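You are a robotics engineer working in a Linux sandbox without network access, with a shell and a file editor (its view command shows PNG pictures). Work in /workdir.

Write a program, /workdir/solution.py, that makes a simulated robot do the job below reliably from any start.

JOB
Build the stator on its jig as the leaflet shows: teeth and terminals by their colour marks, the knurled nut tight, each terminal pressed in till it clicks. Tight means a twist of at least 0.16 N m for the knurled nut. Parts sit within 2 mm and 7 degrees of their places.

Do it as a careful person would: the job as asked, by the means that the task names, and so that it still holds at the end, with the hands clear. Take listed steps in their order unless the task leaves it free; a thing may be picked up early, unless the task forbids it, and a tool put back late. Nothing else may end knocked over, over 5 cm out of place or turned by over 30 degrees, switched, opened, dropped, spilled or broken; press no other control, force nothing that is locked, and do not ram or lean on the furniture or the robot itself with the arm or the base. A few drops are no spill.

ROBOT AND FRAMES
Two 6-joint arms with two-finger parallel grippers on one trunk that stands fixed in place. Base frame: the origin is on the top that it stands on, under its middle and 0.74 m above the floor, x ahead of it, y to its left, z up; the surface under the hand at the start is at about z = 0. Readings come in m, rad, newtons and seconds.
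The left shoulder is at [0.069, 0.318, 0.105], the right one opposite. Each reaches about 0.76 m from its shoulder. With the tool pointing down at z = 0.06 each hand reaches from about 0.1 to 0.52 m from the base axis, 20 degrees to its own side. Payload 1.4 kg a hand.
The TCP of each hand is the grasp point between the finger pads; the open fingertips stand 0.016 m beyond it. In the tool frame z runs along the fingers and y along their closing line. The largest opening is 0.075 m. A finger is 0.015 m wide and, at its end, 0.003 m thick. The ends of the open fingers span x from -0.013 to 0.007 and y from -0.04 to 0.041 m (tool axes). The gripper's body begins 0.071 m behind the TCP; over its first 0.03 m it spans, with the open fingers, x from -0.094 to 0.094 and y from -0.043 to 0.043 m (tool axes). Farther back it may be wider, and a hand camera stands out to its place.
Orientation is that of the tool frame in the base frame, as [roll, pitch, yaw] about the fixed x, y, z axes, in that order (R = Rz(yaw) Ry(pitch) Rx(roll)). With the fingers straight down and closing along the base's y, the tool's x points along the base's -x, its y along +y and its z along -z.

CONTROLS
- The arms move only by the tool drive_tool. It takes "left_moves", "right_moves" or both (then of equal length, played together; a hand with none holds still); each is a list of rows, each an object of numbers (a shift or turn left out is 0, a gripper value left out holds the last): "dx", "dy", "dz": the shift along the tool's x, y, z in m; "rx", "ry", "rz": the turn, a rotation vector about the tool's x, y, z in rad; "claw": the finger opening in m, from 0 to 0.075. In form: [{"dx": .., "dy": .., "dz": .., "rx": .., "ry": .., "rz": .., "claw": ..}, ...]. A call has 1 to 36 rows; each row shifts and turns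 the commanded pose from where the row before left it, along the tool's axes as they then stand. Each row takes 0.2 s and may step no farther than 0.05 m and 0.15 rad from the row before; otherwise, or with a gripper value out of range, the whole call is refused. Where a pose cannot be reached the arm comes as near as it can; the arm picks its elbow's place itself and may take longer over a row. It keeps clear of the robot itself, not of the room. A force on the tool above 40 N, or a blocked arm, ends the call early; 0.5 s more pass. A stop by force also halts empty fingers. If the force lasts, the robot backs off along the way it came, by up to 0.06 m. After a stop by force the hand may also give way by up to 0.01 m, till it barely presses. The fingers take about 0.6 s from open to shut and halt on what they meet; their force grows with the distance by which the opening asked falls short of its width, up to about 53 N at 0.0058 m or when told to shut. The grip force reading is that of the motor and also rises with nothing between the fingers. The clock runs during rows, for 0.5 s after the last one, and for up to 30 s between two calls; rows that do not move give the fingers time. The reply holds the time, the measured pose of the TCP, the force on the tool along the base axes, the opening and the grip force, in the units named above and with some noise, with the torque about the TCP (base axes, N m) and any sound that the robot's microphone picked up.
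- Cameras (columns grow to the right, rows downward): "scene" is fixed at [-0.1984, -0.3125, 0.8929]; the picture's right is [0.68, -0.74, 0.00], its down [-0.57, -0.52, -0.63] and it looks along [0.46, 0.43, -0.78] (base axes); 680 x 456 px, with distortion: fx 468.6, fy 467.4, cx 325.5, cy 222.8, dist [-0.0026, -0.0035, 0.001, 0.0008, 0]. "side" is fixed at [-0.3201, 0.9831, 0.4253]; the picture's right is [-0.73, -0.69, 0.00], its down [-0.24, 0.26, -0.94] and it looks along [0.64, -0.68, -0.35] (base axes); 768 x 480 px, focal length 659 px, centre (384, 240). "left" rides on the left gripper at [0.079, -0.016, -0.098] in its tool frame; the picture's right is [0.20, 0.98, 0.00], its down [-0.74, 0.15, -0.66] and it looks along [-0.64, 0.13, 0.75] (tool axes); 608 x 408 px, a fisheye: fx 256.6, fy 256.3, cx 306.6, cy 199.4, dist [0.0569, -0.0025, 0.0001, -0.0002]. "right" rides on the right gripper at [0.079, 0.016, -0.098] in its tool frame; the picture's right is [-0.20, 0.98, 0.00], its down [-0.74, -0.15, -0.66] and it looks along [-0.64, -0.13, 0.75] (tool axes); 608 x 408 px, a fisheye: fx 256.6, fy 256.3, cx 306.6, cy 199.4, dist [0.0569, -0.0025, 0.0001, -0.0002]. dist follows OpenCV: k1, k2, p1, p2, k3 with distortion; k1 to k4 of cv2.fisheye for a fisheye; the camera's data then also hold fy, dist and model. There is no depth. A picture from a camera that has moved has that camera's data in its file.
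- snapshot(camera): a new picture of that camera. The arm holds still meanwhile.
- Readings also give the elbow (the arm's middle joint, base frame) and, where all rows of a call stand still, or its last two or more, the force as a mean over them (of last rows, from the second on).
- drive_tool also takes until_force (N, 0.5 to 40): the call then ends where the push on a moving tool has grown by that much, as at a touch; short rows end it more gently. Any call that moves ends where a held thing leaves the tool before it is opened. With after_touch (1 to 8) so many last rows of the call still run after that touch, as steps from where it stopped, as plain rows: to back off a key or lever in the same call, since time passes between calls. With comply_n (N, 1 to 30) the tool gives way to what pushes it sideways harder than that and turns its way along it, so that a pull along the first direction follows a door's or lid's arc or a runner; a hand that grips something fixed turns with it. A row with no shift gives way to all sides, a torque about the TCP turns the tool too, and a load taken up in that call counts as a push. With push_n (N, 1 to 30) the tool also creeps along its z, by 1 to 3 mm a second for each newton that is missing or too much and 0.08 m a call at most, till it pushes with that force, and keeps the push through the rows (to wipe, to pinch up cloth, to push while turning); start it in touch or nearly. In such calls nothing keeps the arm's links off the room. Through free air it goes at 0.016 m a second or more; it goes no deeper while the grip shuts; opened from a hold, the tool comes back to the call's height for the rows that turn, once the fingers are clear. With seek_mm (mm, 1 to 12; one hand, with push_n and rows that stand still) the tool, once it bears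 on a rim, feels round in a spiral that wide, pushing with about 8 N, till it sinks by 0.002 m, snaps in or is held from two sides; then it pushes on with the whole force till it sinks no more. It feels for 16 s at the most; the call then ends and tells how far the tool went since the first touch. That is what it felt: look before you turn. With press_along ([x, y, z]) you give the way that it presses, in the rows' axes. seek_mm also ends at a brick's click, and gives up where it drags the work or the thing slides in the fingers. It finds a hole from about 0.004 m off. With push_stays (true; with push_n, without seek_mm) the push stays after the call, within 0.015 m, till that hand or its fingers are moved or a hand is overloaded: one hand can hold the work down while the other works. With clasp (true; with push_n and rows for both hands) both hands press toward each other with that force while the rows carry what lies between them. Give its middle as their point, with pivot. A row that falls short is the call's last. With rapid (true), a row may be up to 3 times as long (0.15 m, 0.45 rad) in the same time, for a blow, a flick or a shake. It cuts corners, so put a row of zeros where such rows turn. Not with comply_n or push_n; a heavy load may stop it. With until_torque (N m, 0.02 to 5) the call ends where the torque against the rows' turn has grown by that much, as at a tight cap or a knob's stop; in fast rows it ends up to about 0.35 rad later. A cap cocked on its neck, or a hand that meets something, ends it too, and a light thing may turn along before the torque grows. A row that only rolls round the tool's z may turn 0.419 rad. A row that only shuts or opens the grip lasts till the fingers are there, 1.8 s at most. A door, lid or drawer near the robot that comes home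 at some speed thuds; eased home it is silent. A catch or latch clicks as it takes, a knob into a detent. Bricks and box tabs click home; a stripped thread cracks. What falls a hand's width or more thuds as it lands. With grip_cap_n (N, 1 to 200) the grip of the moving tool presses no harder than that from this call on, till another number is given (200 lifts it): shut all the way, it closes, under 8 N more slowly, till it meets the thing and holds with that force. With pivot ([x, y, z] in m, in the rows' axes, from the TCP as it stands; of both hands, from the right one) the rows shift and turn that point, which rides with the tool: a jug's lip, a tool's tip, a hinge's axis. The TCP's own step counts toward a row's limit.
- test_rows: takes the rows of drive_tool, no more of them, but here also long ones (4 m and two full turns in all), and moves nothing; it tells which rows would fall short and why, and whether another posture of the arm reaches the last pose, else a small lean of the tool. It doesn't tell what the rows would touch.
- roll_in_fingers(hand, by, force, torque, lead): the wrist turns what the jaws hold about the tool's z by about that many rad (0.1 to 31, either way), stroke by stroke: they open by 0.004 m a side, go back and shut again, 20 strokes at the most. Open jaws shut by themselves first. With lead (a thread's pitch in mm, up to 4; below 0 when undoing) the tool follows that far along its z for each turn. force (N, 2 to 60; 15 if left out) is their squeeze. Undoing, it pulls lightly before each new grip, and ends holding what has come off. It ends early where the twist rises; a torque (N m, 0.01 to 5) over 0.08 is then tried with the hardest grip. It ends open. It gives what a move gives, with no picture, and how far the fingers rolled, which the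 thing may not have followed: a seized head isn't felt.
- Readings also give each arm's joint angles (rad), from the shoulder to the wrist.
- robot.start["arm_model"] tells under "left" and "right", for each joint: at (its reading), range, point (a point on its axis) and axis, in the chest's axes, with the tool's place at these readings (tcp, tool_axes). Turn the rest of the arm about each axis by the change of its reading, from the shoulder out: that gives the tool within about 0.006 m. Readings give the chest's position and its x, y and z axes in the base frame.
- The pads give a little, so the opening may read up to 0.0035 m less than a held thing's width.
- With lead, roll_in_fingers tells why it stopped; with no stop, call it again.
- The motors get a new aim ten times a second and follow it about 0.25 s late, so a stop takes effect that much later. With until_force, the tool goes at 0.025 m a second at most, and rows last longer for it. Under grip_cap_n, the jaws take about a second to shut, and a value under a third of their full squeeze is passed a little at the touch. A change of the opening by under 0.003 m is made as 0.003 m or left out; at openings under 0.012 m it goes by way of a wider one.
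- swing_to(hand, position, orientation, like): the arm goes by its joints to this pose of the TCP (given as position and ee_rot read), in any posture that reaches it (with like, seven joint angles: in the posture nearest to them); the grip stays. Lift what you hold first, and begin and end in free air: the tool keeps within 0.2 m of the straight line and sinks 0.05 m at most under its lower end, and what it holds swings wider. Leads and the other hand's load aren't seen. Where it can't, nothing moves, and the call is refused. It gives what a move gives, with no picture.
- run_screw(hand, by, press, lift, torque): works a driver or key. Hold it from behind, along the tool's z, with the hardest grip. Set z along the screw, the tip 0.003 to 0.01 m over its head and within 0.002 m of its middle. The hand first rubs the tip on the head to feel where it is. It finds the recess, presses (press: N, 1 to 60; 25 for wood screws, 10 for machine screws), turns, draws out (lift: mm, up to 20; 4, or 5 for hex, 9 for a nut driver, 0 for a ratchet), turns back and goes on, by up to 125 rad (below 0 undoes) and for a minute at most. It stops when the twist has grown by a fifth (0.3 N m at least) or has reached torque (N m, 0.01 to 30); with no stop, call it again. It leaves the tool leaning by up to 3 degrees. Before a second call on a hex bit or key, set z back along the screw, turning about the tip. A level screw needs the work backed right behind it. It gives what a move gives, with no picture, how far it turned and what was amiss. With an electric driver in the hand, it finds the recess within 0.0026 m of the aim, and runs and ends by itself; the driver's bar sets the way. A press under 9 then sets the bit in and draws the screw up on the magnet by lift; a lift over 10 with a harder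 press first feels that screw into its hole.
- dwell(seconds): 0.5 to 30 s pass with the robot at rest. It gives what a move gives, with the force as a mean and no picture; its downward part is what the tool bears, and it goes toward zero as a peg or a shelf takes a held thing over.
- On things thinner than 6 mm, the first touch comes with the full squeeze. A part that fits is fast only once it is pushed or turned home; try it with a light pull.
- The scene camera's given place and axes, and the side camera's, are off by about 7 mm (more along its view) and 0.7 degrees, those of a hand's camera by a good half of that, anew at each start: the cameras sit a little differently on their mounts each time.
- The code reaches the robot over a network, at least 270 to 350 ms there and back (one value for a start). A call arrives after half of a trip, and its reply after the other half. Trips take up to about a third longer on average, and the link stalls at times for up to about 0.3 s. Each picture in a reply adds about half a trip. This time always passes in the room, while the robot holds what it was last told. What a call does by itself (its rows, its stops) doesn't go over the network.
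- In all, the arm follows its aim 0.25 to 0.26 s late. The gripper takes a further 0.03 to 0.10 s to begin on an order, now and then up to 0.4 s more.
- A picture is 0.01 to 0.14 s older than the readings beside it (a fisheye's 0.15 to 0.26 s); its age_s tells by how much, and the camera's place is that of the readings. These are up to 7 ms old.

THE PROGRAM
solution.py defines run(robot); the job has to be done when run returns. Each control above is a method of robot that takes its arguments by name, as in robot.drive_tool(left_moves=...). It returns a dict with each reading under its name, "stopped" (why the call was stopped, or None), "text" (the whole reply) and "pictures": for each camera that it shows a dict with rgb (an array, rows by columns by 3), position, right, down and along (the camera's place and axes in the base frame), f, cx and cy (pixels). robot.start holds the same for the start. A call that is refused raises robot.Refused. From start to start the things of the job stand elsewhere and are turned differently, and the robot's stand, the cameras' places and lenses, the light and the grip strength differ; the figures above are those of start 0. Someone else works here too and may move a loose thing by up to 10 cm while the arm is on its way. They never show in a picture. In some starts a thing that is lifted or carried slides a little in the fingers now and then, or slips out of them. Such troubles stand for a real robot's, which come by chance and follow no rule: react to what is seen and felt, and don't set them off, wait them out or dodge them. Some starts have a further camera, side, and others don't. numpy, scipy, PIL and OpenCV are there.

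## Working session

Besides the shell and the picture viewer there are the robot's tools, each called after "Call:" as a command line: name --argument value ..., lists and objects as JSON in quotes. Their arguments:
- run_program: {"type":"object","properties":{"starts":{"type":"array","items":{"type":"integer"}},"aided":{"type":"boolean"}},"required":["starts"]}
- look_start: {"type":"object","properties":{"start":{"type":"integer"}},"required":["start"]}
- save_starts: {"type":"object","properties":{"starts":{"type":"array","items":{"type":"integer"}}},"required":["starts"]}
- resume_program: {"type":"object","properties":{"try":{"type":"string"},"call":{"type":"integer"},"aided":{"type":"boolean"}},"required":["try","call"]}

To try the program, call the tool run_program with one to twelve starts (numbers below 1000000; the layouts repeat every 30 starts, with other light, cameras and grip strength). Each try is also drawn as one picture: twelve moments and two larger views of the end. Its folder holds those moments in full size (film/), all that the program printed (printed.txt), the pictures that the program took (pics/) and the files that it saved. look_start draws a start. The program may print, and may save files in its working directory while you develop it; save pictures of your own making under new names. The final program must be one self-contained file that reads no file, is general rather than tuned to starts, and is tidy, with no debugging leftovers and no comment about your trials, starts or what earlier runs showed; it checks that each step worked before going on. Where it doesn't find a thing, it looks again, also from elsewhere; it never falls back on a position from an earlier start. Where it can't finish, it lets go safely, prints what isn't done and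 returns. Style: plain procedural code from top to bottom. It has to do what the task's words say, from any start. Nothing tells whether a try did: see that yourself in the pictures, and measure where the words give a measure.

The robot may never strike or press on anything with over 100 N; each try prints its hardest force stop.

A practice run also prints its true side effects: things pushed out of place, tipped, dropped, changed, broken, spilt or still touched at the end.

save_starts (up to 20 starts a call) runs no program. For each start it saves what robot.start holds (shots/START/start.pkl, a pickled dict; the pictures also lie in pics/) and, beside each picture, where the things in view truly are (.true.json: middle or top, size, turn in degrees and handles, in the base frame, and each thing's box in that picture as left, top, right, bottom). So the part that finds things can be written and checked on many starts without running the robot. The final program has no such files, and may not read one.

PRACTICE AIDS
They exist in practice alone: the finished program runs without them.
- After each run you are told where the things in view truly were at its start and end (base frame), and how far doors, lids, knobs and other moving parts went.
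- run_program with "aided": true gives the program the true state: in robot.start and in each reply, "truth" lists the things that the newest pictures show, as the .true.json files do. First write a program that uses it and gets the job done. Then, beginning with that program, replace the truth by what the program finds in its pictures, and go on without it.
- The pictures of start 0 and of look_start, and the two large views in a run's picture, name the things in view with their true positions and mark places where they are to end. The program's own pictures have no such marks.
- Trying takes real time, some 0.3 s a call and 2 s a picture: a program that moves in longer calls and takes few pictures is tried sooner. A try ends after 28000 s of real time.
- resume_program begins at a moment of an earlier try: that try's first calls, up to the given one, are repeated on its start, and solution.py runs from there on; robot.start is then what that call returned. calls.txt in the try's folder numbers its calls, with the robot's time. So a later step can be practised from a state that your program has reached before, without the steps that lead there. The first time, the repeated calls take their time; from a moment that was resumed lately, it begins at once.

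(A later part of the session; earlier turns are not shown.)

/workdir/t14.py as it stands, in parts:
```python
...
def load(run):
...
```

```bash
cd /workdir && cat src/f_motion.py src/g_survey.py dev/parts.py dev/tools.py dev/spy.py dev/e6.py dev/lib.py
```

```text
# ---------------------------------------------------------------- keeping clear

THINGS = []       # the parts of the job
FIXTURES = []     # what else stands on the table
ARM = {hand: dict(aim=None, joints=None, opening=0.075, holds=None, grip=None) for hand in SIDE}
FINGER = shape(fingers(0.0, [TIP])[:1], 4 * MM), shape(fingers(0.0, [ROOT])[:1], 9 * MM)
FINGER_BALLS = np.concatenate([np.c_[points, np.full(len(points), radius)] for part, radius in zip(FINGER, (0, 2 * MM))
                               for points in (part['edges'][:, 0], part['skin'], part['corners'][0])])
PALM_BALLS = np.r_[grid([-0.078, -0.045, -0.012], [-0.028, 0, 0.028], [-0.076], [0.023]),
                   [[-0.044, 0, -0.12, 0.036], [0.035, 0, -0.125, 0.02], [0.083, 0.012, -0.103, 0.026], [0.083, -0.012, -0.103, 0.026]]]


def body(solids, pose):
    return dict(model=shape(solids, 10 * MM), pose=pose)


def hand_balls(opening, rough=False):
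    finger = FINGER_BALLS[::6] + [0, 0, 0, 3 * MM] if rough else FINGER_BALLS
    finger = finger + [0, opening / 2, 0, 0]
    return np.r_[finger, finger * [1, -1, 1, 1], PALM_BALLS]


def true_links(hand, q):
    return [foot_error(hand, ERROR[hand]) @ frame for frame in links(hand, q + ERROR[hand][:6])]


def link_balls(frames):
    """Balls along the upper arm (the first five), the forearm and the wrist."""
    shoulder, elbow, pitch, wrist, _ = frames
    points = [apply(shoulder, grid([0], [0], np.linspace(0, 0.264, 5))), apply(elbow, grid(np.linspace(0.06, 0.2, 3), [0], [0.05])),
              apply(pitch, grid([0], [0], [0, -0.04])), apply(wrist, np.zeros((1, 3)))]
    return np.concatenate(points, -2), np.r_[[0.04] * 8, 0.048, 0.048, 0.045]


def gap_to(bodies, points, radii=0.0, enough=0.03):
    """For each set of balls (sets x balls x 3), its least distance from the bodies."""
    radii = np.broadcast_to(radii, points.shape[:2])
    gap = np.full(points.shape[:2], enough)
    low, high = (points - radii[..., None]).min((0, 1)) - enough, (points + radii[..., None]).max((0, 1)) + enough
    for other in bodies:
        corners = apply(other['pose'], np.concatenate(other['model']['corners']))
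        if (corners.min(0) > high).any() or (corners.max(0) < low).any():
            continue
        near = np.maximum(corners.min(0) - points, points - corners.max(0)).max(-1) < np.minimum(gap + radii, radii + enough)
        planes = other['model']['planes']
        depth = apply(inv(other['pose']), points[near]) @ planes[..., :3].reshape(-1, 3).T + planes[..., 3].ravel()
        gap[near] = np.minimum(gap[near], depth.reshape(-1, *planes.shape[:2]).max(2).min(1) - radii[near])
    return gap.min(1)


def surroundings(*without):
    held = [arm['holds'] for arm in ARM.values()]
    return FIXTURES + [t for t in THINGS if t['pose'] is not None and not any(t is other for other in (*held, *without))]


def clearance(hand, q, opening, bodies, load=None, rough=False, floor=0.0):
    """For each posture, how near the arm, the hand and its load come to the bodies, the table and the arm itself."""
    frames, balls = true_links(hand, q), hand_balls(opening, rough)
    arm, arm_radii = link_balls(frames)
    if load is not None:
        balls = np.r_[np.c_[load, np.zeros(len(load))], balls]
    points, radii = np.concatenate([apply(frames[-1], balls[:, :3]), arm[:, 5:]], 1), np.r_[balls[:, 3], arm_radii[5:]]
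    palm = slice(-len(PALM_BALLS) - 6, -6)
    own = norm(points[:, palm, None] - arm[:, None, :5], axis=-1) - radii[palm, None] - arm_radii[:5]
    return np.min([gap_to(bodies, points, radii), (points[..., 2] - radii).min(1) - floor, own.min((1, 2))], axis=0)


def other_hand(hand):
    return 'left' if hand == 'right' else 'right'


def gap_between_arms(hand, q):
    sets = []
    for name, joints in ((hand, q), (other_hand(hand), ARM[other_hand(hand)]['aim'][None])):
        frames = true_links(name, joints)
        arm, radii = link_balls(frames)
        tool = apply(frames[-1], np.array([[-0.04, 0, -0.07], [0.08, 0, -0.1], [0, 0, 0.01]]))
        sets.append((np.concatenate([arm, tool], 1), np.r_[radii, 0.08, 0.03, 0.06]))
    (mine, my_radii), (theirs, their_radii) = sets
    return (norm(mine[:, :, None] - theirs[0], axis=-1) - my_radii[:, None] - their_radii).min((1, 2))


def load_points(hand):
    thing = ARM[hand]['holds']
    return None if thing is None else apply(ARM[hand]['grip'], thing['model']['outer'])


# ---------------------------------------------------------------- moving

ROW_KEYS = ('dx', 'dy', 'dz', 'rx', 'ry', 'rz')
CAUTION = dict(floor=0.11)    # until the table has been surveyed, everything stays above this height


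def read_joints(reply, hand):
    T = shift(*reply[hand + '_position'])
    T[:3, :3] = Rotation.from_euler('xyz', reply[hand + '_ee_rot']).as_matrix()
    return inverse(hand, T)


def note(reply, hand, lost=False):
    """Take in a reply; after a stop or a self-guided move the aim is where the arm is."""
    arm = ARM[hand]
    arm.update(joints=read_joints(reply, hand), width=reply[hand + '_grip_width'], reply=reply)
    if lost or reply.get('stopped') or 'out of reach' in reply.get('text', ''):
        arm['aim'] = arm['joints']
    return reply


def here(hand):
    return tool_pose(hand, ARM[hand]['joints'])


def drive(robot, hand, postures, opening=None, rest=0, **options):
    """Drive through these postures, one a row."""
    poses = forward(hand, np.r_[[ARM[hand]['aim']], postures])
    rows = [dict(zip(ROW_KEYS, map(float, step))) for step in untwist(inv(poses[:-1]) @ poses[1:]).round(7)] + [dict(dx=0.0)] * rest
    if opening is not None:
        rows[0]['claw'] = ARM[hand]['opening'] = float(opening)
    ARM[hand]['aim'] = postures[-1]
    for first in range(0, len(rows), 36):
        reply = note(robot.drive_tool(**{hand + '_moves': rows[first:first + 36]}, **options), hand)
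        if reply['stopped']:
            break
    return reply


def timed(hand, path, speed):
    """Postures along a fine path, a row's time apart, setting off and arriving gently."""
    poses = forward(hand, path)
    steps = untwist(inv(poses[:-1]) @ poses[1:])
    rows = np.maximum(norm(steps[:, :3], axis=1) / (0.2 * speed), norm(steps[:, 3:], axis=1) / min(0.14, 1.2 * speed))
    rows = np.r_[0, np.cumsum(rows + 1e-9)]
    count = int(np.ceil(rows[-1] + 1.2))
    pace = np.minimum(np.minimum(np.arange(count) + 1, count - np.arange(count) - 0.3) / 2, 1)
    while pace.sum() < rows[-1]:
        pace = np.insert(pace, len(pace) // 2, 1)
    return np.stack([np.interp(np.cumsum(pace) / pace.sum() * rows[-1], rows, q) for q in path.T], 1)


def through(corners, step=0.05):
    """A fine path through these postures, straight in the joints."""
    legs = [np.linspace(a, b, 2 + int(np.abs((b - a) * [1, 1, 1, 0.7, 0.7, 0.4]).max() / step))[1:] for a, b in zip(corners, corners[1:])]
    return np.concatenate([corners[:1]] + legs)


def perches(hand, q):
    """A posture and ever higher ones above it, drawn in and leaning out as far as need be."""
    T, found = forward(hand, q), [q]
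    outward = rz(-SIDE[hand] * q[0])
    radius = (inv(foot(hand) @ outward) @ T)[0, 3]
    for rise, pull in ((0.025, 0.0), (0.05, 0.1), (0.08, 0.3), (0.11, 0.6), (0.15, 1.0)):
        place = shift(*T[:3, 3]) @ outward @ shift((0.27 - radius) * pull, 0, rise)
        options = inverse(hand, place @ ry(-np.arange(0, 1.2, 0.06)) @ inv(shift(*T[:3, 3]) @ outward) @ T)
        found += list(options[slack(options) > 0.03][:1])
    return found


def route(hand, goal, opening):
    """The shortest way to a posture that keeps clear of everything, else the widest one; and by how much it fails to."""
    start, bodies, load = ARM[hand]['aim'], surroundings(), load_points(hand)
    ups, downs = perches(hand, start), perches(hand, goal)
    ends = clearance(hand, np.array([start, goal]), opening, bodies, load, True, CAUTION['floor'])
    best = (-np.inf, None)
    for i, j in sorted(grid(range(len(ups)), range(len(downs))).tolist(), key=lambda pair: sum(pair) + 0.3 * max(pair)):
        path = through(np.array([start, ups[i], downs[j], goal]))
        places = forward(hand, path)[:, :3, 3]
        wanted = np.minimum(0.02, (ends + 0.15 * norm(places[:, None] - places[[0, -1]], axis=2)).min(1) - 2 * MM)
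        gaps = np.minimum(clearance(hand, path, opening, bodies, load, True, CAUTION['floor']), gap_between_arms(hand, path))
        if (gaps - wanted).min() > best[0]:
            best = ((gaps - wanted).min(), path)
        if best[0] >= 0:
            break
    return best[1], best[0]


def travel(robot, hand, goal, opening=None, speed=0.22):
    """Go to a posture through free air."""
    for _ in range(3):
        path, _ = route(hand, goal, max(ARM[hand]['opening'], opening or 0))
        reply = drive(robot, hand, timed(hand, path, speed), opening, rest=1)
        if norm((forward(hand, ARM[hand]['joints']) - forward(hand, goal))[:3, 3]) < 0.008 and not reply['stopped']:
            return True
        note(reply, hand, lost=True)
    return False


def glide(robot, hand, *poses, speed=0.08, opening=None, rest=0, **options):
    """Move the tool in short straight lines through these true poses."""
    corners = np.array([ARM[hand]['aim']] + [joints_for(hand, T) for T in poses])
    path = [corners[:1]]
    for a, b in zip(forward(hand, corners), forward(hand, corners[1:])):
        step = untwist(inv(a) @ b)
        path.append(inverse(hand, np.array([a @ twist(step * share) for share in np.linspace(0.1, 1, 10)])))
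    path = np.concatenate(path)
    path = np.clip(path[np.isfinite(path).all(1)], LOW + 0.002, HIGH - 0.002)
    return drive(robot, hand, timed(hand, path, speed) if len(path) > 1 else path, opening, rest, **options)


def look(robot, hand):
    picture = robot.snapshot(camera=hand)['pictures'][hand]
    view = make_view(hand, picture, ARM[hand]['width'])
    ARM[hand]['joints'] = view['joints']
    return view


def posture(hand, heading, radius, height, lean):
    """The tool at a heading (outward is positive) and distance from the arm's foot, leaning out."""
    return inverse(hand, foot(hand) @ rz(heading * SIDE[hand]) @ shift(radius, 0, height) @ ry(-lean) @ DOWN)


def park(robot, hand):
    goal = posture(hand, 0.9, 0.24, 0.2, 0.3)
    if np.abs(goal - ARM[hand]['aim']).max() > 0.05:
        travel(robot, hand, goal)


# ---------------------------------------------------------------- the survey

SWEEP = [(1.1, 0.16, 0.16, 0.0), (0.3, 0.16, 0.16, 0.0), (-0.45, 0.16, 0.16, 0.0), (-1.2, 0.16, 0.16, 0.0),
         (-1.0, 0.3, 0.21, 0.3), (-0.35, 0.3, 0.21, 0.3), (0.3, 0.3, 0.21, 0.3), (0.95, 0.3, 0.21, 0.3)]


def calibration_postures(hand, jig, count):
    """Postures as unlike one another as can be, from which the hand's camera sees the jig."""
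    facing = -SIDE[hand] * np.arctan2(*(inv(foot(hand)) @ jig)[[1, 0], 3])
    q = np.random.default_rng(0).uniform([facing - 0.8, -0.6, 0.5, -0.2, 0.8, -1.9], [facing + 0.8, 1.0, 2.3, 1.46, 2.35, 1.9], (30000, 6))
    tool = forward(hand, q)
    camera = tool @ mount(hand)
    distance = norm(camera[:, :3, 3] - jig[:3, 3], axis=1)
    fair = (camera[:, 2, 3] > 0.5 * distance) & (tool[:, 2, 2] < -0.6) & (tool[:, 2, 3] < 0.3) & (tool[:, 1, 3] * SIDE[hand] > -0.08)
    q, camera, distance = q[fair], camera[fair], distance[fair]
    fair = sample(cv2.erode(open_pixels(hand, 0.075), np.ones((25, 25))), project(apply(inv(camera) @ jig, MARKS))).sum(1) > 10.5
    q, distance = q[fair], distance[fair]
    fair = clearance(hand, q, 0.075, FIXTURES, rough=True, floor=CAUTION['floor']) > 0.02
    q = q[fair][np.argsort(distance[fair])[:120]]
    chosen = list(q[:1])
    while 0 < len(chosen) < count:
        chosen.append(q[norm((q[:, None] - chosen) * [1, 1, 1, 1, 1.3, 0.5], axis=2).min(1).argmax()])
    return sorted(chosen, key=lambda q: q[5])


def survey(robot):
    """Look over the table with both hand cameras, find the jig and calibrate the arms on it."""
    FIXTURES.append(body([(rod(55, 0, 600, sides=16), DARK)], np.eye(4)))
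    FIXTURES.extend(body([(rod(42, 0, 110, sides=16), DARK), (box(-45, 30, 102, 0, 8), DARK)], foot(hand)) for hand in SIDE)
    FIXTURES.append(body([(box(465, 700, 900, 0, 450), DARK)], np.eye(4)))
    for hand in SIDE:
        note(robot.start, hand, lost=True)
    for hand in SIDE:
        glide(robot, hand, tool_pose(hand, posture(hand, -ARM[hand]['aim'][0], 0.24, 0.19, 0.2)), speed=0.15, opening=0.075)
    views = []
    park(robot, 'right')
    for hand in SIDE:
        for place in SWEEP:
            travel(robot, hand, posture(hand, *place))
            views.append(look(robot, hand))
    tools = {hand: measure_fingertips(hand, [v for v in views if v['hand'] == hand])[0] for hand in SIDE}
    for view in views:
        view['marks'] = find_marks(view)
    if not any(view['marks'] for view in views):
        return None, views
    jig, _ = calibrate(views, tools)
    for hand in SIDE:
        for goal in calibration_postures(hand, jig, 7):
            travel(robot, hand, goal)
            views.append(look(robot, hand))
            views[-1]['marks'] = find_marks(views[-1])
        park(robot, hand)
    jig, misfit = calibrate(views, tools)
    balance_colours([develop(view) for view in views], jig)
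    print(f'jig at {jig[:2, 3].round(3)}, calibrated to {misfit:.2f} px')
    return jig, [develop(view) for view in views]


DIM=dict(
 tooth=dict(r0=30.33,r1=32.61,r2=45.45,r3=51.74,fl=2.0,hi=7.1,ho=7.2,hs=7.3,hb=12.75,hb2=11.6,z0=8.6,z1=48.2,H=60.5,capl=5.7,capt=1.8,cw=5.7,cz0=1.3,cz1=56),
 sleeve=dict(ri=52.3,ro=59,H=30,hx=86,hy=6,h0=2,h1=28,ch=0.8),
 mandrel=dict(r=29.5,h=55,rb=10,hb=68,rs=3.6,H=83,ch=1.0),
 board=dict(r=47,t=2,rh=16,ri=10.3,H=15,rs=6,hs=10,R=34,z0=0.1),
 nut=dict(r=15,z0=4,H=20,rc=12,ch=1.0),
 terminal=dict(r=6,z0=7,z1=27,H=30,rp=2.5,rs=2.2,ch=1.0),
 finger=dict(xa=6.7,xb=-4.1,za=15.7,t=2.8,xc=-31.4,zc=-14,xd=7,td=7.8,xe=7),
)
def solids_of(kind,d,colour=RED):
    import types
    return types.FunctionType(_solids.__code__,{**globals(),**d})(kind,colour)
def _solids(kind,colour):
    if kind=='tooth':
        back=[(np.sqrt(r3**2-y*y),y,z) for y in np.linspace(-hb,hb,7) for z in (z0,z1)]
        coil=[(x,s*(cw-4+4*np.cos(a)),z+e*4*(np.sin(a)-1)) for x in (r1+fl,r2-fl) for s in (1,-1) for z,e in ((cz1,1),(cz0,-1)) for a in (0,.5,1,1.57)]
        S=[(box(r0,r1,hs,z0,z1),STEEL),(np.r_[back,grid([r2],[-hb2,hb2],[z0,z1])],STEEL),(box(r1,r1+fl,hi,0,H),colour),(box(r2-fl,r2,ho,0,H),colour),(box(r2-capl,r2-fl,ho,H-capt,H),colour),(np.array(coil),COPPER)]
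        return [(c-[39,0,0],m) for c,m in S]
    if kind=='sleeve':
        return [(c,METAL) for c in ring([(ri,0),(ro,0),(ro,H-ch),(ro-ch,H),(ri,H)],48)]+[(np.r_[box(s*(ro-1),s*(hx-2),hy,h0+2,h1-2),box(s*(ro-1),s*(hx-2),hy-2,h0,h1),box(s*(ro-1),s*hx,hy-2,h0+2,h1-2)],DARK) for s in (1,-1)]
    if kind=='mandrel':
        return [(lathe([(r,0),(r,h-ch),(r-ch,h)]),METAL),(lathe([(rb,h),(rb,hb-ch),(rb-ch,hb)],sides=24),METAL),(rod(rs,hb,H,sides=12),METAL)]
    if kind=='board':
        return [(rod(r,z0,t,sides=48),GREEN)]+[(c,DARK) for c in ring([(ri,t),(rh,t),(rh,H),(ri,H)],20)]+[(rod(rs,t,hs,R*np.cos(a),R*np.sin(a),20),c) for c,a in ((RED,np.pi),(BLUE,np.pi/3),(YELLOW,-np.pi/3))]
    if kind=='nut':
        return [(lathe([(r-ch,z0),(r,z0+ch),(r,H-ch),(r-ch,H)],sides=32),BRASS),(rod(rc,0,z0),METAL)]
    if kind=='terminal':
        return [(lathe([(r-ch,z0),(r,z0+ch),(r,z1-ch),(r-ch,z1)],sides=20),colour),(rod(rp,0,z0,sides=12),BRASS),(rod(rs,z1,H,sides=12),BRASS)]
    if kind=='finger':
        return [(np.array([(xa,0,za),(xa,t,za),(xb,0,za),(xb,t,za),(xc,0,zc),(xe,0,zc),(xd,td,zc),(xc,t,zc)])*[1,s,1]+[0,s*37.5,0],DARK) for s in (1,-1)]
import pickle,glob,sys,os,json,time
sys.path.insert(0,'/workdir')
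from mt import montage
np.set_printoptions(precision=4, suppress=True, linewidth=200)
LENS.update(f=256.6,fy=256.3,cx=306.6,cy=199.4,dist=[0.0569,-0.0025,0.0001,-0.0002])
def cam_pose(p):
    T=shift(*p['position']); T[:3,:3]=Rotation.from_matrix(np.array([p['right'],p['down'],p['along']]).T).as_matrix(); return T
def drawfit(view,items,size=300,pad=8,dots=True):
    U=[]
    for model,pose in items:
        P=outline(model,(inv(pose)@view['camera'])[:3,3])[0]; U.append(pixels(view,apply(pose,P)))
    u=np.concatenate(U); c=(u.min(0)+u.max(0))/2; half=(u.max(0)-u.min(0)).max()/2+pad; s=size/(2*half)
    A=np.array([[s,0,size/2-s*c[0]],[0,s,size/2-s*c[1]]])
    im=cv2.warpAffine(np.clip(view['image'][...,::-1],0,255).astype(np.uint8),A,(size,size),flags=cv2.INTER_CUBIC)
    if dots:
      for p in u@A[:,:2].T+A[:,2]: cv2.circle(im,tuple(np.round(p*16).astype(int)),10,(0,255,0),-1,cv2.LINE_AA,4)
    return im
def fitdims(kind,cases,its=6,free=None,prior=1.0):
    """cases: dict(pose,views,spread,colour,others)"""
    from scipy.spatial import cKDTree
    d=dict(DIM[kind]); keys=free or list(d); d0=np.array([d[k] for k in keys],float)
    for it in range(its):
        Ms={c:shape(solids_of(kind,d,c)) for c in set(k.get('colour',0) for k in cases)}
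        M=list(Ms.values())[0]; E=M['edges']; P=E[:,0]
        base=solids_of(kind,d); dP=np.zeros((len(keys),len(P),3))
        idx=[]
        for i,(c,_) in enumerate(base):
            c=np.array(c,float)*MM; rows=np.nonzero(M['owner']==i)[0]; t=unit(E[rows,1]); v=c[None]-P[rows,None]
            al=(v*t[:,None]).sum(2); off=norm(v-al[...,None]*t[:,None],axis=2)>1e-7
            a=np.where(off|(al>0),-9,al).argmax(1); b=np.where(off|(al<0),9,al).argmin(1); r_=np.arange(len(rows))
            idx.append((rows,a,b,-al[r_,a]/(al[r_,b]-al[r_,a])))
        for j,k in enumerate(keys):
            for (rows,a,b,w),(c0,_),(c1,_) in zip(idx,base,solids_of(kind,dict(d,**{k:d[k]+0.01}))):
                dc=(np.array(c1,float)-c0)*MM/0.01; dP[j,rows]=dc[a]*(1-w[:,None])+dc[b]*w[:,None]
        tree=cKDTree(P); n=len(keys); H=np.eye(n)*prior; g=prior*(d0-[d[k] for k in keys]); ss=sw=0; sup=[]
        for c in cases:
            Mc=Ms[c.get('colour',0)]; c.setdefault('pose0',c['pose'])
            c['pose'],s=fit(Mc,c['pose0'] if it<2 else c['pose'],c['views'],c['spread'],pivot=c.get('pivot'),others=c.get('others',()),search=2 if it<2 else 0); sup.append(s); c['model']=Mc; c['sup']=s
            piv=c.get('pivot',shift(*apply(c['pose'],Mc['skin']).mean(0))); V=[(v,edge_profiles(Mc,c['pose'],v,np.zeros(6),piv,c.get('others',()))) for v in c['views']]; V=[(v,p) for v,p in V if p]
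            nv=n+6+2*len(V); Hc=np.diag(np.r_[np.zeros(n),1/(np.array(c['spread'])+1e-7)**2,np.full(2*len(V),1e9 if len(V)==1 else 1.)]); gc=np.zeros(nv)
            gc[n:n+6]=-untwist(inv(piv)@c['pose']@inv(c['pose0'])@piv)/(np.array(c['spread'])+1e-7)**2*c.get('anchor',0)
            for a,(v,p) in enumerate(V):
                Pv=outline(Mc,(inv(c['pose'])@v['camera'])[:3,3])[0]; uv=pixels(v,apply(c['pose'],Pv)); i=tree.query(Pv[cKDTree(uv).query(p['uv'])[1]])[1]
                off,tr=nearest_edges(p,1.5 if it<2 else 0.8); w=tr*p['weight']; A=np.zeros((len(i),nv))
                for j in range(n): A[:,j]=((pixels(v,apply(c['pose'],P[i]+dP[j,i]*0.01))-p['uv'])*p['across']).sum(1)/0.01
                A[:,n:n+6]=p['J']; A[:,n+6+2*a:n+8+2*a]=p['across']; Hc+=A.T@(A*w[:,None]); gc+=A.T@(w*off); ss+=(w*off**2).sum(); sw+=w.sum()
            K=Hc[:n,n:]@inv(Hc[n:,n:]); H+=Hc[:n,:n]-K@Hc[n:,:n]; g+=gc[:n]-K@gc[n:]
        for k,x in zip(keys,np.linalg.solve(H,g)): d[k]=round(float(d[k]+x),2)
    print(kind,len(cases),'rms',round(np.sqrt(ss/sw),3),'sup',np.round([np.min(sup),np.median(sup)],2),d); print('   sd',dict(zip(keys,np.sqrt(np.diag(inv(H))).round(2).tolist())))
    return d
def load_survey(run,verbose=True):
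    L=pickle.load(open(run+'/log.pkl','rb'))
    for h in SIDE: ERROR[h]=np.zeros(17); WHITE[h]=np.ones(3,np.float32)
    V=[dict(make_view(e['h'],e['pic'],e['r'][e['h']+'_grip_width']),name=e['name'],truth=e['truth']) for e in L]
    f=run+'/cal.pkl'
    if os.path.exists(f): M,tools=pickle.load(open(f,'rb'))
    else:
        M=[find_marks(v) for v in V]; tools={}
        for h in SIDE:
            tools[h],s=measure_fingertips(h,[v for v in V if v['hand']==h])
            if verbose: print(h,'fingers',round(s,2),untwist(inv(mount(h,np.zeros(17)))@inv(tools[h]))*1000)
        pickle.dump((M,tools),open(f,'wb'))
    for v,m in zip(V,M): v['marks']=m
    jig,rms=calibrate(V,tools)
    for v in V: develop(v)
    balance_colours(V,jig)
    for v in V: develop(v)
    if verbose:
        print(run,[sum(1 for v in V if v['hand']==h and v['marks']) for h in SIDE],'jig',untwist(jig)[[0,1,5]],'rms',round(rms,3),WHITE)
        for h in SIDE: e=ERROR[h]; print('   ',np.degrees(e[:6]).round(2),(e[6:9]*1e3).round(1),np.degrees(e[9:12]).round(2),(e[12:15]*1e3).round(1),np.degrees(e[15:]).round(2))
    T=[]
    for v in V:
        for t in v['truth'] or []:
            if not any(t['name']==u['name'] and norm(np.subtract(t['centre'],u['centre']))<0.005 for u in T): T.append(t)
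    return V,jig,T
def kind_of(t): return [k for k in DIM if k in t['name']][0]
def colour_of(t): return {'red':0,'yel':1,'blu':2}.get(t['name'][:3],0)
def good_views(V,p,n=6,far=0.45):
    c=[(norm(v['camera'][:3,3]-p),i) for i,v in enumerate(V) if (sample(v['open'],pixels(v,p+grid([-.015,.015],[-.015,.015],[0.])))>0.99).all()]
    return [V[i] for d,i in sorted(c)[:n] if d<far]
import pickle, time, os
np.set_printoptions(precision=4, suppress=True, linewidth=200)
class Spy:
    def __init__(s,robot): s.r=robot; s.start=robot.start; s.Refused=robot.Refused; s.n=0; s.log=[]; s.last=robot.start; s.loud=False
    def __getattr__(s,name):
        def call(**k):
            r=getattr(s.r,name)(**k); s.n+=1
            if name=='snapshot':
                h=k['camera']; s.log.append(dict(h=h,pic=r['pictures'][h],truth=r.get('truth'),r=s.last,name='',n=s.n)); s.truth=r.get('truth')
            else:
                if 't' in r: s.last=r
                extra={a:b for a,b in r.items() if not a.startswith(('left_','right_','chest')) and a not in ('t','text','pictures','truth') and b is not None}
                if extra or s.loud: print('   [call',s.n,name,{a:b for a,b in k.items() if 'moves' not in a},'t',r.get('t'),extra,']')
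            return r
        return call
def run(robot):
    robot=Spy(robot); t0=time.time(); c0=time.process_time()
    jig,views=survey(robot)
    pickle.dump(robot.log,open('log.pkl','wb'))
    print([sum(1 for v in views if v['hand']==h and v['marks']) for h in SIDE],'real',round(time.time()-t0),'cpu',round(time.process_time()-c0))
import glob as _g
for _f in sorted(_g.glob('/workdir/src/[a-z]_*.py'))+['/workdir/dev/parts.py','/workdir/dev/tools.py']: exec(compile(open(_f).read(),_f,'exec'))
```

```bash
cd /workdir && cat mt.py && ls v | head -50 && ls runs && ls runs/007_start0/pics | head -80 && python3 -c "
import pickle
L=pickle.load(open('runs/009_start0/log.pkl','rb'))
T={}
for e in L:
    for t in e['truth'] or []:
        T[(t['name'],tuple(round(x,2) for x in t['centre']))]=t
for k,t in T.items(): print(t)
"
```

```text
import sys,cv2,numpy as np,glob
def montage(ims,cols,out,scale=1):
    ims=[cv2.resize(i,None,fx=scale,fy=scale,interpolation=cv2.INTER_AREA if scale<1 else cv2.INTER_CUBIC) for i in ims]
    H=max(i.shape[0] for i in ims);W=max(i.shape[1] for i in ims)
    ims=[cv2.copyMakeBorder(i,0,H-i.shape[0],0,W-i.shape[1],0) for i in ims]
    while len(ims)%cols: ims.append(ims[0]*0)
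    cv2.imwrite(out,np.vstack([np.hstack(ims[i:i+cols]) for i in range(0,len(ims),cols)]))
if __name__=='__main__':
    cols=int(sys.argv[1]);scale=float(sys.argv[2]);ims=[]
    for f in sys.argv[3:]:
        im=cv2.imread(f);cv2.putText(im,f.split('/')[-1][:-4],(5,20),0,0.6,(0,255,255),2);ims.append(im)
    montage(ims,cols,'v/h.png',scale)
h.png
h1.png
h2.png
sc0.png
sc1.png
sc2.png
sc3.png
sc4.png
top0.png
top1.png
top2.png
top3.png
top4.png
002_start1
004_start0
005_start2
006_start0
007_start0
008_start1
008_start3
008_start4
008_start6
009_start0
009_start10
009_start12
009_start13
009_start14
009_start15
009_start16
009_start17
009_start19
009_start2
009_start7
009_start8
000_left.json
000_left.png
000_right.json
000_right.png
000_scene.json
000_scene.png
000_side.json
000_side.png
008_left.json
008_left.png
010_left.json
010_left.png
017_left.json
017_left.png
022_left.json
022_left.png
027_left.json
027_left.png
032_left.json
032_left.png
038_right.json
038_right.png
043_right.json
043_right.png
048_right.json
048_right.png
053_right.json
053_right.png
058_right.json
058_right.png
{'name': 'red wound tooth', 'centre': [0.349, 0.102, 0.031], 'size': [0.022, 0.026, 0.061], 'yaw': -34.0, 'tilt': 0, 'foot_top_z': [0.0, 0.061]}
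{'name': 'red wound tooth', 'centre': [0.156, 0.506, 0.031], 'size': [0.022, 0.026, 0.061], 'yaw': -48.0, 'tilt': 0, 'foot_top_z': [0.0, 0.061]}
{'name': 'yellow wound tooth', 'centre': [0.073, 0.072, 0.031], 'size': [0.022, 0.026, 0.061], 'yaw': -67.0, 'tilt': 0, 'foot_top_z': [0.0, 0.061]}
{'name': 'yellow wound tooth', 'centre': [0.341, 0.345, 0.031], 'size': [0.022, 0.026, 0.061], 'yaw': 34.0, 'tilt': 0, 'foot_top_z': [0.0, 0.061]}
{'name': 'blue wound tooth', 'centre': [0.482, 0.086, 0.031], 'size': [0.022, 0.026, 0.061], 'yaw': 68.0, 'tilt': 0, 'foot_top_z': [0.0, 0.061]}
{'name': 'blue wound tooth', 'centre': [0.455, 0.284, 0.031], 'size': [0.022, 0.026, 0.061], 'yaw': 31.0, 'tilt': 0, 'foot_top_z': [0.0, 0.061]}
{'name': 'red wound tooth', 'centre': [0.454, 0.381, 0.031], 'size': [0.022, 0.026, 0.061], 'yaw': 131.0, 'tilt': 0, 'foot_top_z': [0.0, 0.061]}
{'name': 'red wound tooth', 'centre': [0.522, -0.056, 0.031], 'size': [0.022, 0.026, 0.061], 'yaw': -151.0, 'tilt': 0, 'foot_top_z': [0.0, 0.061]}
{'name': 'yellow wound tooth', 'centre': [0.169, 0.434, 0.031], 'size': [0.022, 0.026, 0.061], 'yaw': -169.0, 'tilt': 0, 'foot_top_z': [0.0, 0.061]}
{'name': 'yellow wound tooth', 'centre': [0.328, 0.014, 0.031], 'size': [0.022, 0.026, 0.061], 'yaw': 7.0, 'tilt': 0, 'foot_top_z': [0.0, 0.061]}
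{'name': 'blue wound tooth', 'centre': [0.461, 0.336, 0.031], 'size': [0.022, 0.026, 0.061], 'yaw': -91.0, 'tilt': 0, 'foot_top_z': [0.0, 0.061]}
{'name': 'blue wound tooth', 'centre': [0.411, 0.129, 0.031], 'size': [0.022, 0.026, 0.061], 'yaw': -113.0, 'tilt': 0, 'foot_top_z': [0.0, 0.061]}
{'name': 'stator sleeve', 'centre': [0.381, 0.62, 0.015], 'size': [0.172, 0.118, 0.03], 'yaw': 32.0, 'tilt': 0, 'foot_top_z': [0.0, 0.03]}
{'name': 'centring mandrel', 'centre': [0.448, 0.461, 0.041], 'size': [0.059, 0.059, 0.083], 'yaw': -89.0, 'tilt': 0, 'foot_top_z': [0.0, 0.083]}
{'name': 'connection board', 'centre': [0.417, -0.02, 0.008], 'size': [0.094, 0.094, 0.015], 'yaw': -85.0, 'tilt': 0, 'foot_top_z': [0.0, 0.015]}
{'name': 'knurled nut', 'centre': [0.341, -0.177, 0.01], 'size': [0.03, 0.03, 0.02], 'yaw': -69.0, 'tilt': 0, 'foot_top_z': [0.0, 0.02]}
```

View /workdir/start0/pics/000_scene.png

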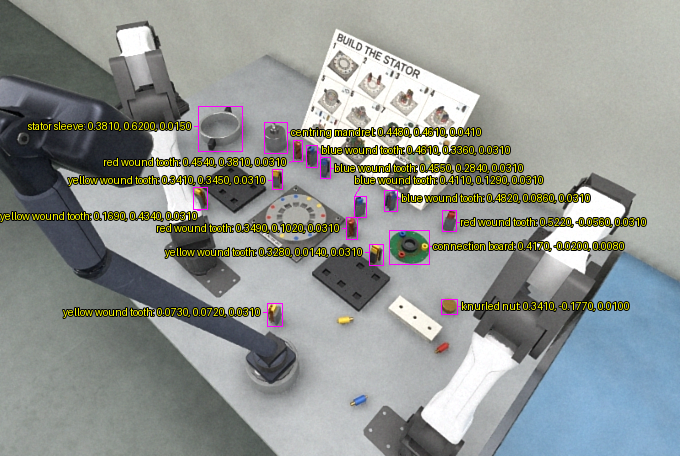

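```bash
cd /workdir && python3 mt.py 3 1.0 runs/007_start0/pics/008_left.png runs/007_start0/pics/010_left.png runs/007_start0/pics/017_left.png runs/007_start0/pics/022_left.png runs/007_start0/pics/027_left.png runs/007_start0/pics/032_left.png runs/007_start0/pics/038_right.png runs/007_start0/pics/048_right.png runs/007_start0/pics/058_right.png
```

```text
(no output)
```

View /workdir/v/h.png

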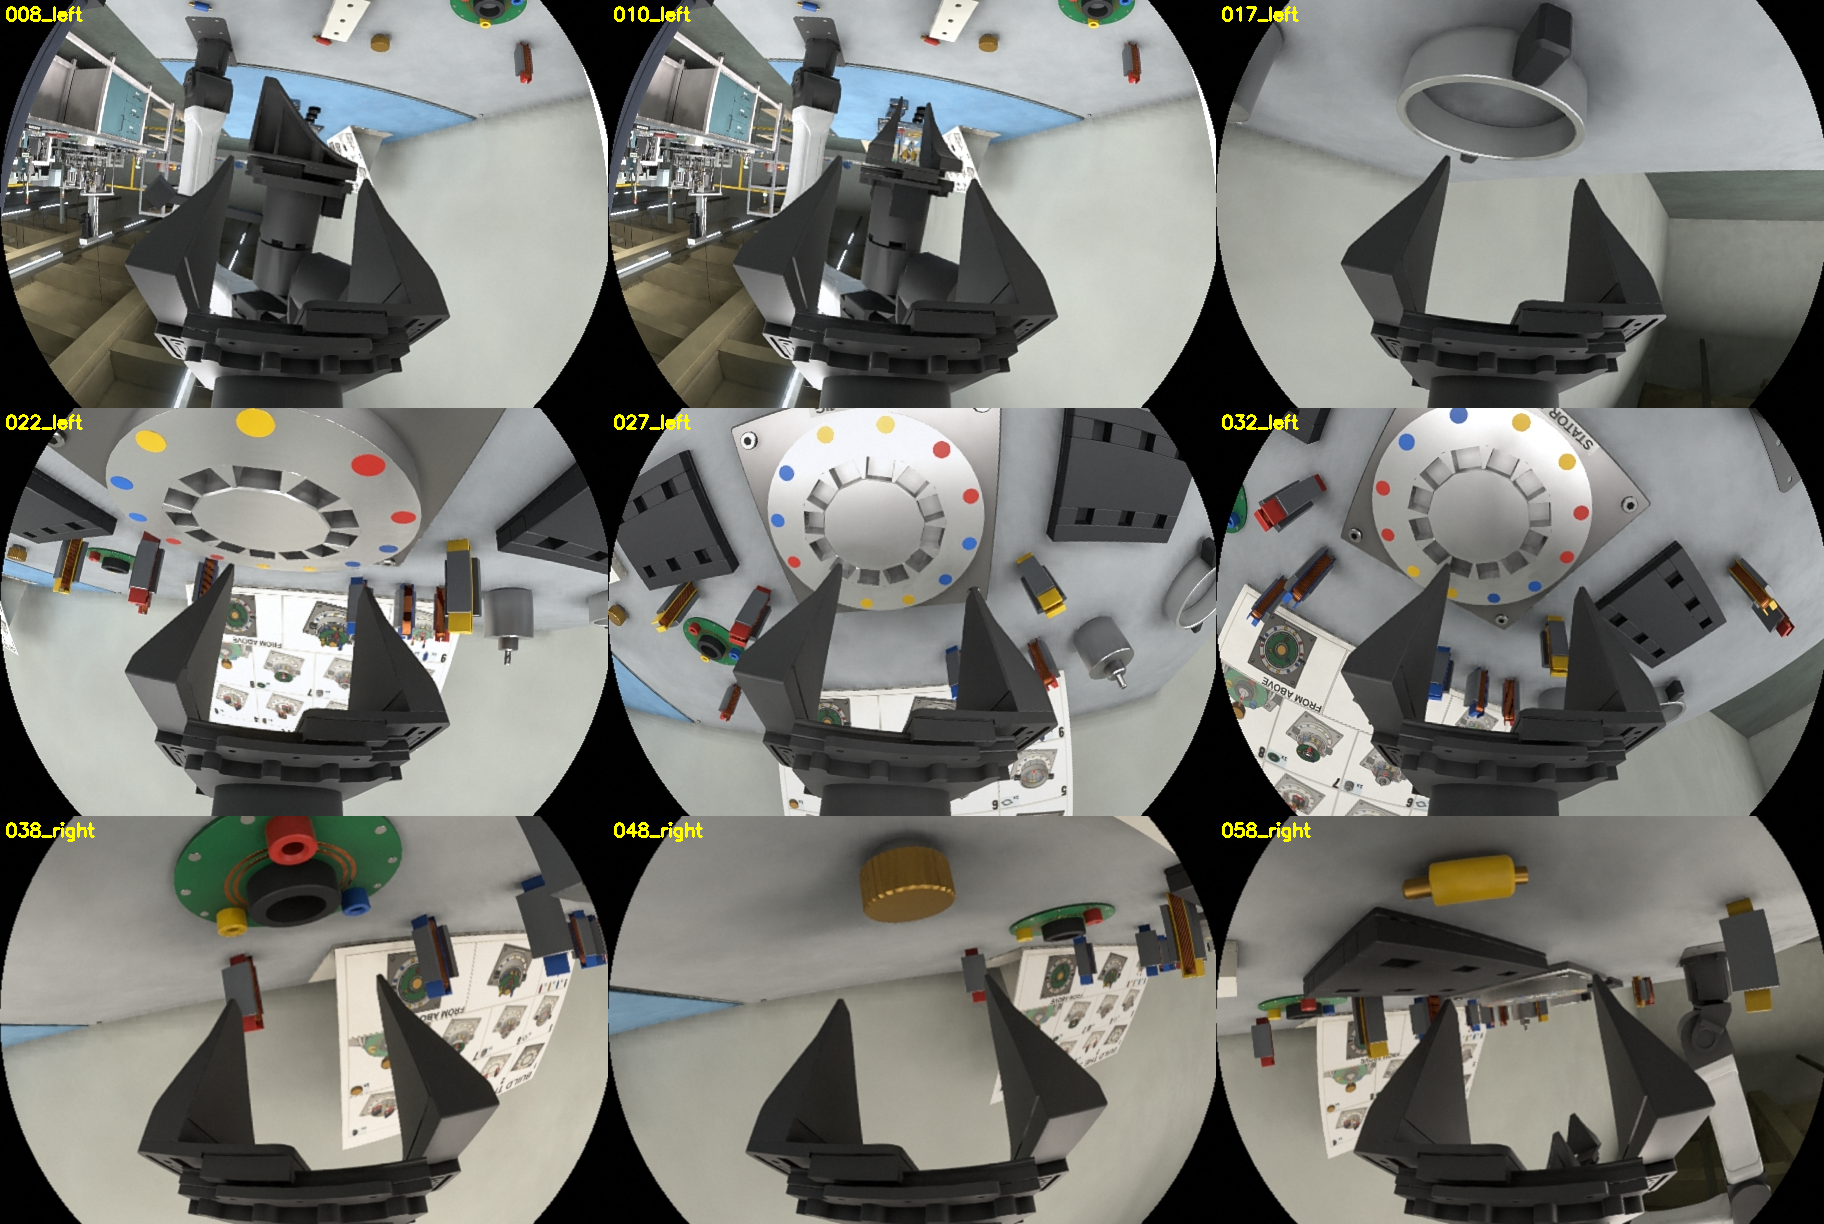

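```bash
cd /workdir && cat t18.py; cat t20.py; cat dev/fake.py; python3 -c "
import pickle,glob
for r in sorted(glob.glob('runs/00[89]*')):
  L=pickle.load(open(r+'/log.pkl','rb'))
  T={}
  for e in L:
    for t in e['truth'] or []:
        T[(t['name'],tuple(round(x,2) for x in t['centre']))]=t
  print(r,len(T))
  for k,t in T.items():
     if 'terminal' in t['name'] or t['tilt']>3: print('   ',t)
" | head -70
```

```text
exec(open('dev/lib.py').read())
MS={c:shape(solids_of('tooth',DIM['tooth'],c)) for c in range(3)}
for run in sorted(glob.glob('runs/008*')):
    V,jig,T=load_survey(run)
    for t in T:
        if 'tooth' not in t['name'] or t['tilt']: continue
        P=shift(*t['centre'][:2])@rz(np.radians(t['yaw']))@shift(-0.002); out=''
        for h in SIDE:
            vs=good_views([v for v in V if v['hand']==h],np.array(t['centre']))
            if len(vs)<2: out+=' '*60; continue
            Q,s=fit(MS[colour_of(t)],P,vs,[.008,.008,.005,.02,.02,.05]); D=untwist(Q@inv(P))[3:]
            out+=f"  {h[0]} {len(vs)} {s:.2f} {((Q-P)[:3,3]*1e3).round(1)} {np.degrees(D).round(1)}".ljust(60)
        print(str(t['centre'][:2]).ljust(18),out)
exec(open('dev/lib.py').read()); exec(open('dev/fake.py').read())
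_route=route
def route(h,g,o):
    p,m=_route(h,g,o); print(h,len(p),round(m,4)) if m<0 else None; return p,m
for s in (1,3,4,6):
    FIXTURES.clear()
    for h in SIDE: ERROR[h]=np.zeros(17)
    R=Fake(pickle.load(open(f'shots/{s}/start.pkl','rb'))); L=pickle.load(open(f'runs/008_start{s}/log.pkl','rb')); R.pics={h:[e['pic'] for e in L if e['h']==h] for h in SIDE}
    t=time.time(); survey(R); print(R.t,R.calls,time.time()-t)
class Fake:
    class Refused(Exception): pass
    def __init__(s,start):
        s.start=start; s.T={h:forward(h,read_joints(start,h)) for h in SIDE}; s.t=0; s.w={h:0.075 for h in SIDE}; s.pics=None; s.calls=0
    def reply(s):
        r=dict(t=s.t,stopped=None,text='',pictures={})
        for h in SIDE: r.update({h+'_position':s.T[h][:3,3],h+'_ee_rot':Rotation.from_matrix(s.T[h][:3,:3]).as_euler('xyz'),h+'_grip_width':s.w[h],h+'_ft_force':[0,0,0]})
        return r
    def drive_tool(s,**k):
        s.calls+=1
        for h in SIDE:
            rows=k.get(h+'_moves',[]); assert len(rows)<=36
            for row in rows:
                v=np.array([row.get(a,0) for a in ROW_KEYS]); assert norm(v[:3])<=0.05 and norm(v[3:])<=0.15,v
                s.T[h]=s.T[h]@twist(v); s.t+=0.2; s.w[h]=row.get('claw',s.w[h])
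                if slack(inverse(h,s.T[h]))<0: print('OUT',h,inverse(h,s.T[h]))
        s.t+=0.85; return s.reply()
    def snapshot(s,camera): return dict(pictures={camera:s.pics[camera].pop(0) if len(s.pics[camera])>1 else s.pics[camera][0]})
runs/008_start1 16
runs/008_start3 17
    {'name': 'blue wound tooth', 'centre': [0.41, 0.006, 0.01], 'size': [0.022, 0.026, 0.061], 'yaw': 130.0, 'tilt': 90, 'foot_top_z': [-0.005, 0.025]}
    {'name': 'red terminal', 'centre': [0.203, -0.342, 0.006], 'size': [0.012, 0.012, 0.03], 'yaw': 131.0, 'tilt': 90, 'foot_top_z': [0.0, 0.012]}
runs/008_start4 16
    {'name': 'blue wound tooth', 'centre': [0.258, -0.074, 0.016], 'size': [0.022, 0.026, 0.061], 'yaw': 121.0, 'tilt': 76, 'foot_top_z': [-0.005, 0.037]}
runs/008_start6 16
    {'name': 'yellow wound tooth', 'centre': [0.13, -0.134, 0.011], 'size': [0.022, 0.026, 0.061], 'yaw': 12.0, 'tilt': 90, 'foot_top_z': [0.0, 0.022]}
    {'name': 'blue wound tooth', 'centre': [0.362, -0.201, 0.011], 'size': [0.022, 0.026, 0.061], 'yaw': -16.0, 'tilt': 90, 'foot_top_z': [0.0, 0.022]}
runs/009_start0 16
runs/009_start10 16
    {'name': 'red wound tooth', 'centre': [0.346, 0.12, 0.016], 'size': [0.022, 0.026, 0.061], 'yaw': -113.0, 'tilt': 74, 'foot_top_z': [-0.003, 0.035]}
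runs/009_start12 16
    {'name': 'blue wound tooth', 'centre': [0.13, 0.047, 0.01], 'size': [0.022, 0.026, 0.061], 'yaw': 77.0, 'tilt': 90, 'foot_top_z': [-0.005, 0.025]}
runs/009_start13 16
    {'name': 'blue wound tooth', 'centre': [0.407, 0.142, 0.011], 'size': [0.022, 0.026, 0.061], 'yaw': 165.0, 'tilt': 90, 'foot_top_z': [0.0, 0.022]}
runs/009_start14 17
    {'name': 'blue wound tooth', 'centre': [0.322, -0.241, 0.011], 'size': [0.022, 0.026, 0.061], 'yaw': -180.0, 'tilt': 90, 'foot_top_z': [0.0, 0.022]}
    {'name': 'red terminal', 'centre': [0.384, -0.535, 0.006], 'size': [0.012, 0.012, 0.03], 'yaw': 28.0, 'tilt': 90, 'foot_top_z': [0.0, 0.012]}
runs/009_start15 16
    {'name': 'red wound tooth', 'centre': [0.427, -0.18, 0.01], 'size': [0.022, 0.026, 0.061], 'yaw': -108.0, 'tilt': 90, 'foot_top_z': [-0.005, 0.025]}
runs/009_start16 16
    {'name': 'yellow wound tooth', 'centre': [0.173, 0.406, 0.011], 'size': [0.022, 0.026, 0.061], 'yaw': 134.0, 'tilt': 90, 'foot_top_z': [0.0, 0.022]}
runs/009_start17 17
    {'name': 'yellow wound tooth', 'centre': [0.358, 0.168, 0.01], 'size': [0.022, 0.026, 0.061], 'yaw': -10.0, 'tilt': 90, 'foot_top_z': [-0.005, 0.025]}
    {'name': 'red terminal', 'centre': [0.426, -0.326, 0.006], 'size': [0.012, 0.012, 0.03], 'yaw': 31.0, 'tilt': 90, 'foot_top_z': [0.0, 0.012]}
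runs/009_start19 17
    {'name': 'yellow wound tooth', 'centre': [0.34, -0.386, 0.011], 'size': [0.022, 0.026, 0.061], 'yaw': 81.0, 'tilt': 90, 'foot_top_z': [0.0, 0.022]}
    {'name': 'blue wound tooth', 'centre': [0.181, -0.056, 0.011], 'size': [0.022, 0.026, 0.061], 'yaw': -75.0, 'tilt': 90, 'foot_top_z': [0.0, 0.022]}
    {'name': 'red terminal', 'centre': [0.215, -0.557, 0.006], 'size': [0.012, 0.012, 0.03], 'yaw': 12.0, 'tilt': 90, 'foot_top_z': [0.0, 0.012]}
runs/009_start2 16
runs/009_start7 16
    {'name': 'blue wound tooth', 'centre': [0.306, -0.4, 0.011], 'size': [0.022, 0.026, 0.061], 'yaw': 162.0, 'tilt': 90, 'foot_top_z': [0.0, 0.022]}
runs/009_start8 16
    {'name': 'yellow wound tooth', 'centre': [0.36, -0.099, 0.01], 'size': [0.022, 0.026, 0.061], 'yaw': 171.0, 'tilt': 90, 'foot_top_z': [-0.005, 0.025]}
    {'name': 'blue wound tooth', 'centre': [0.307, -0.091, 0.018], 'size': [0.022, 0.026, 0.061], 'yaw': -90.0, 'tilt': 67, 'foot_top_z': [-0.005, 0.042]}
```

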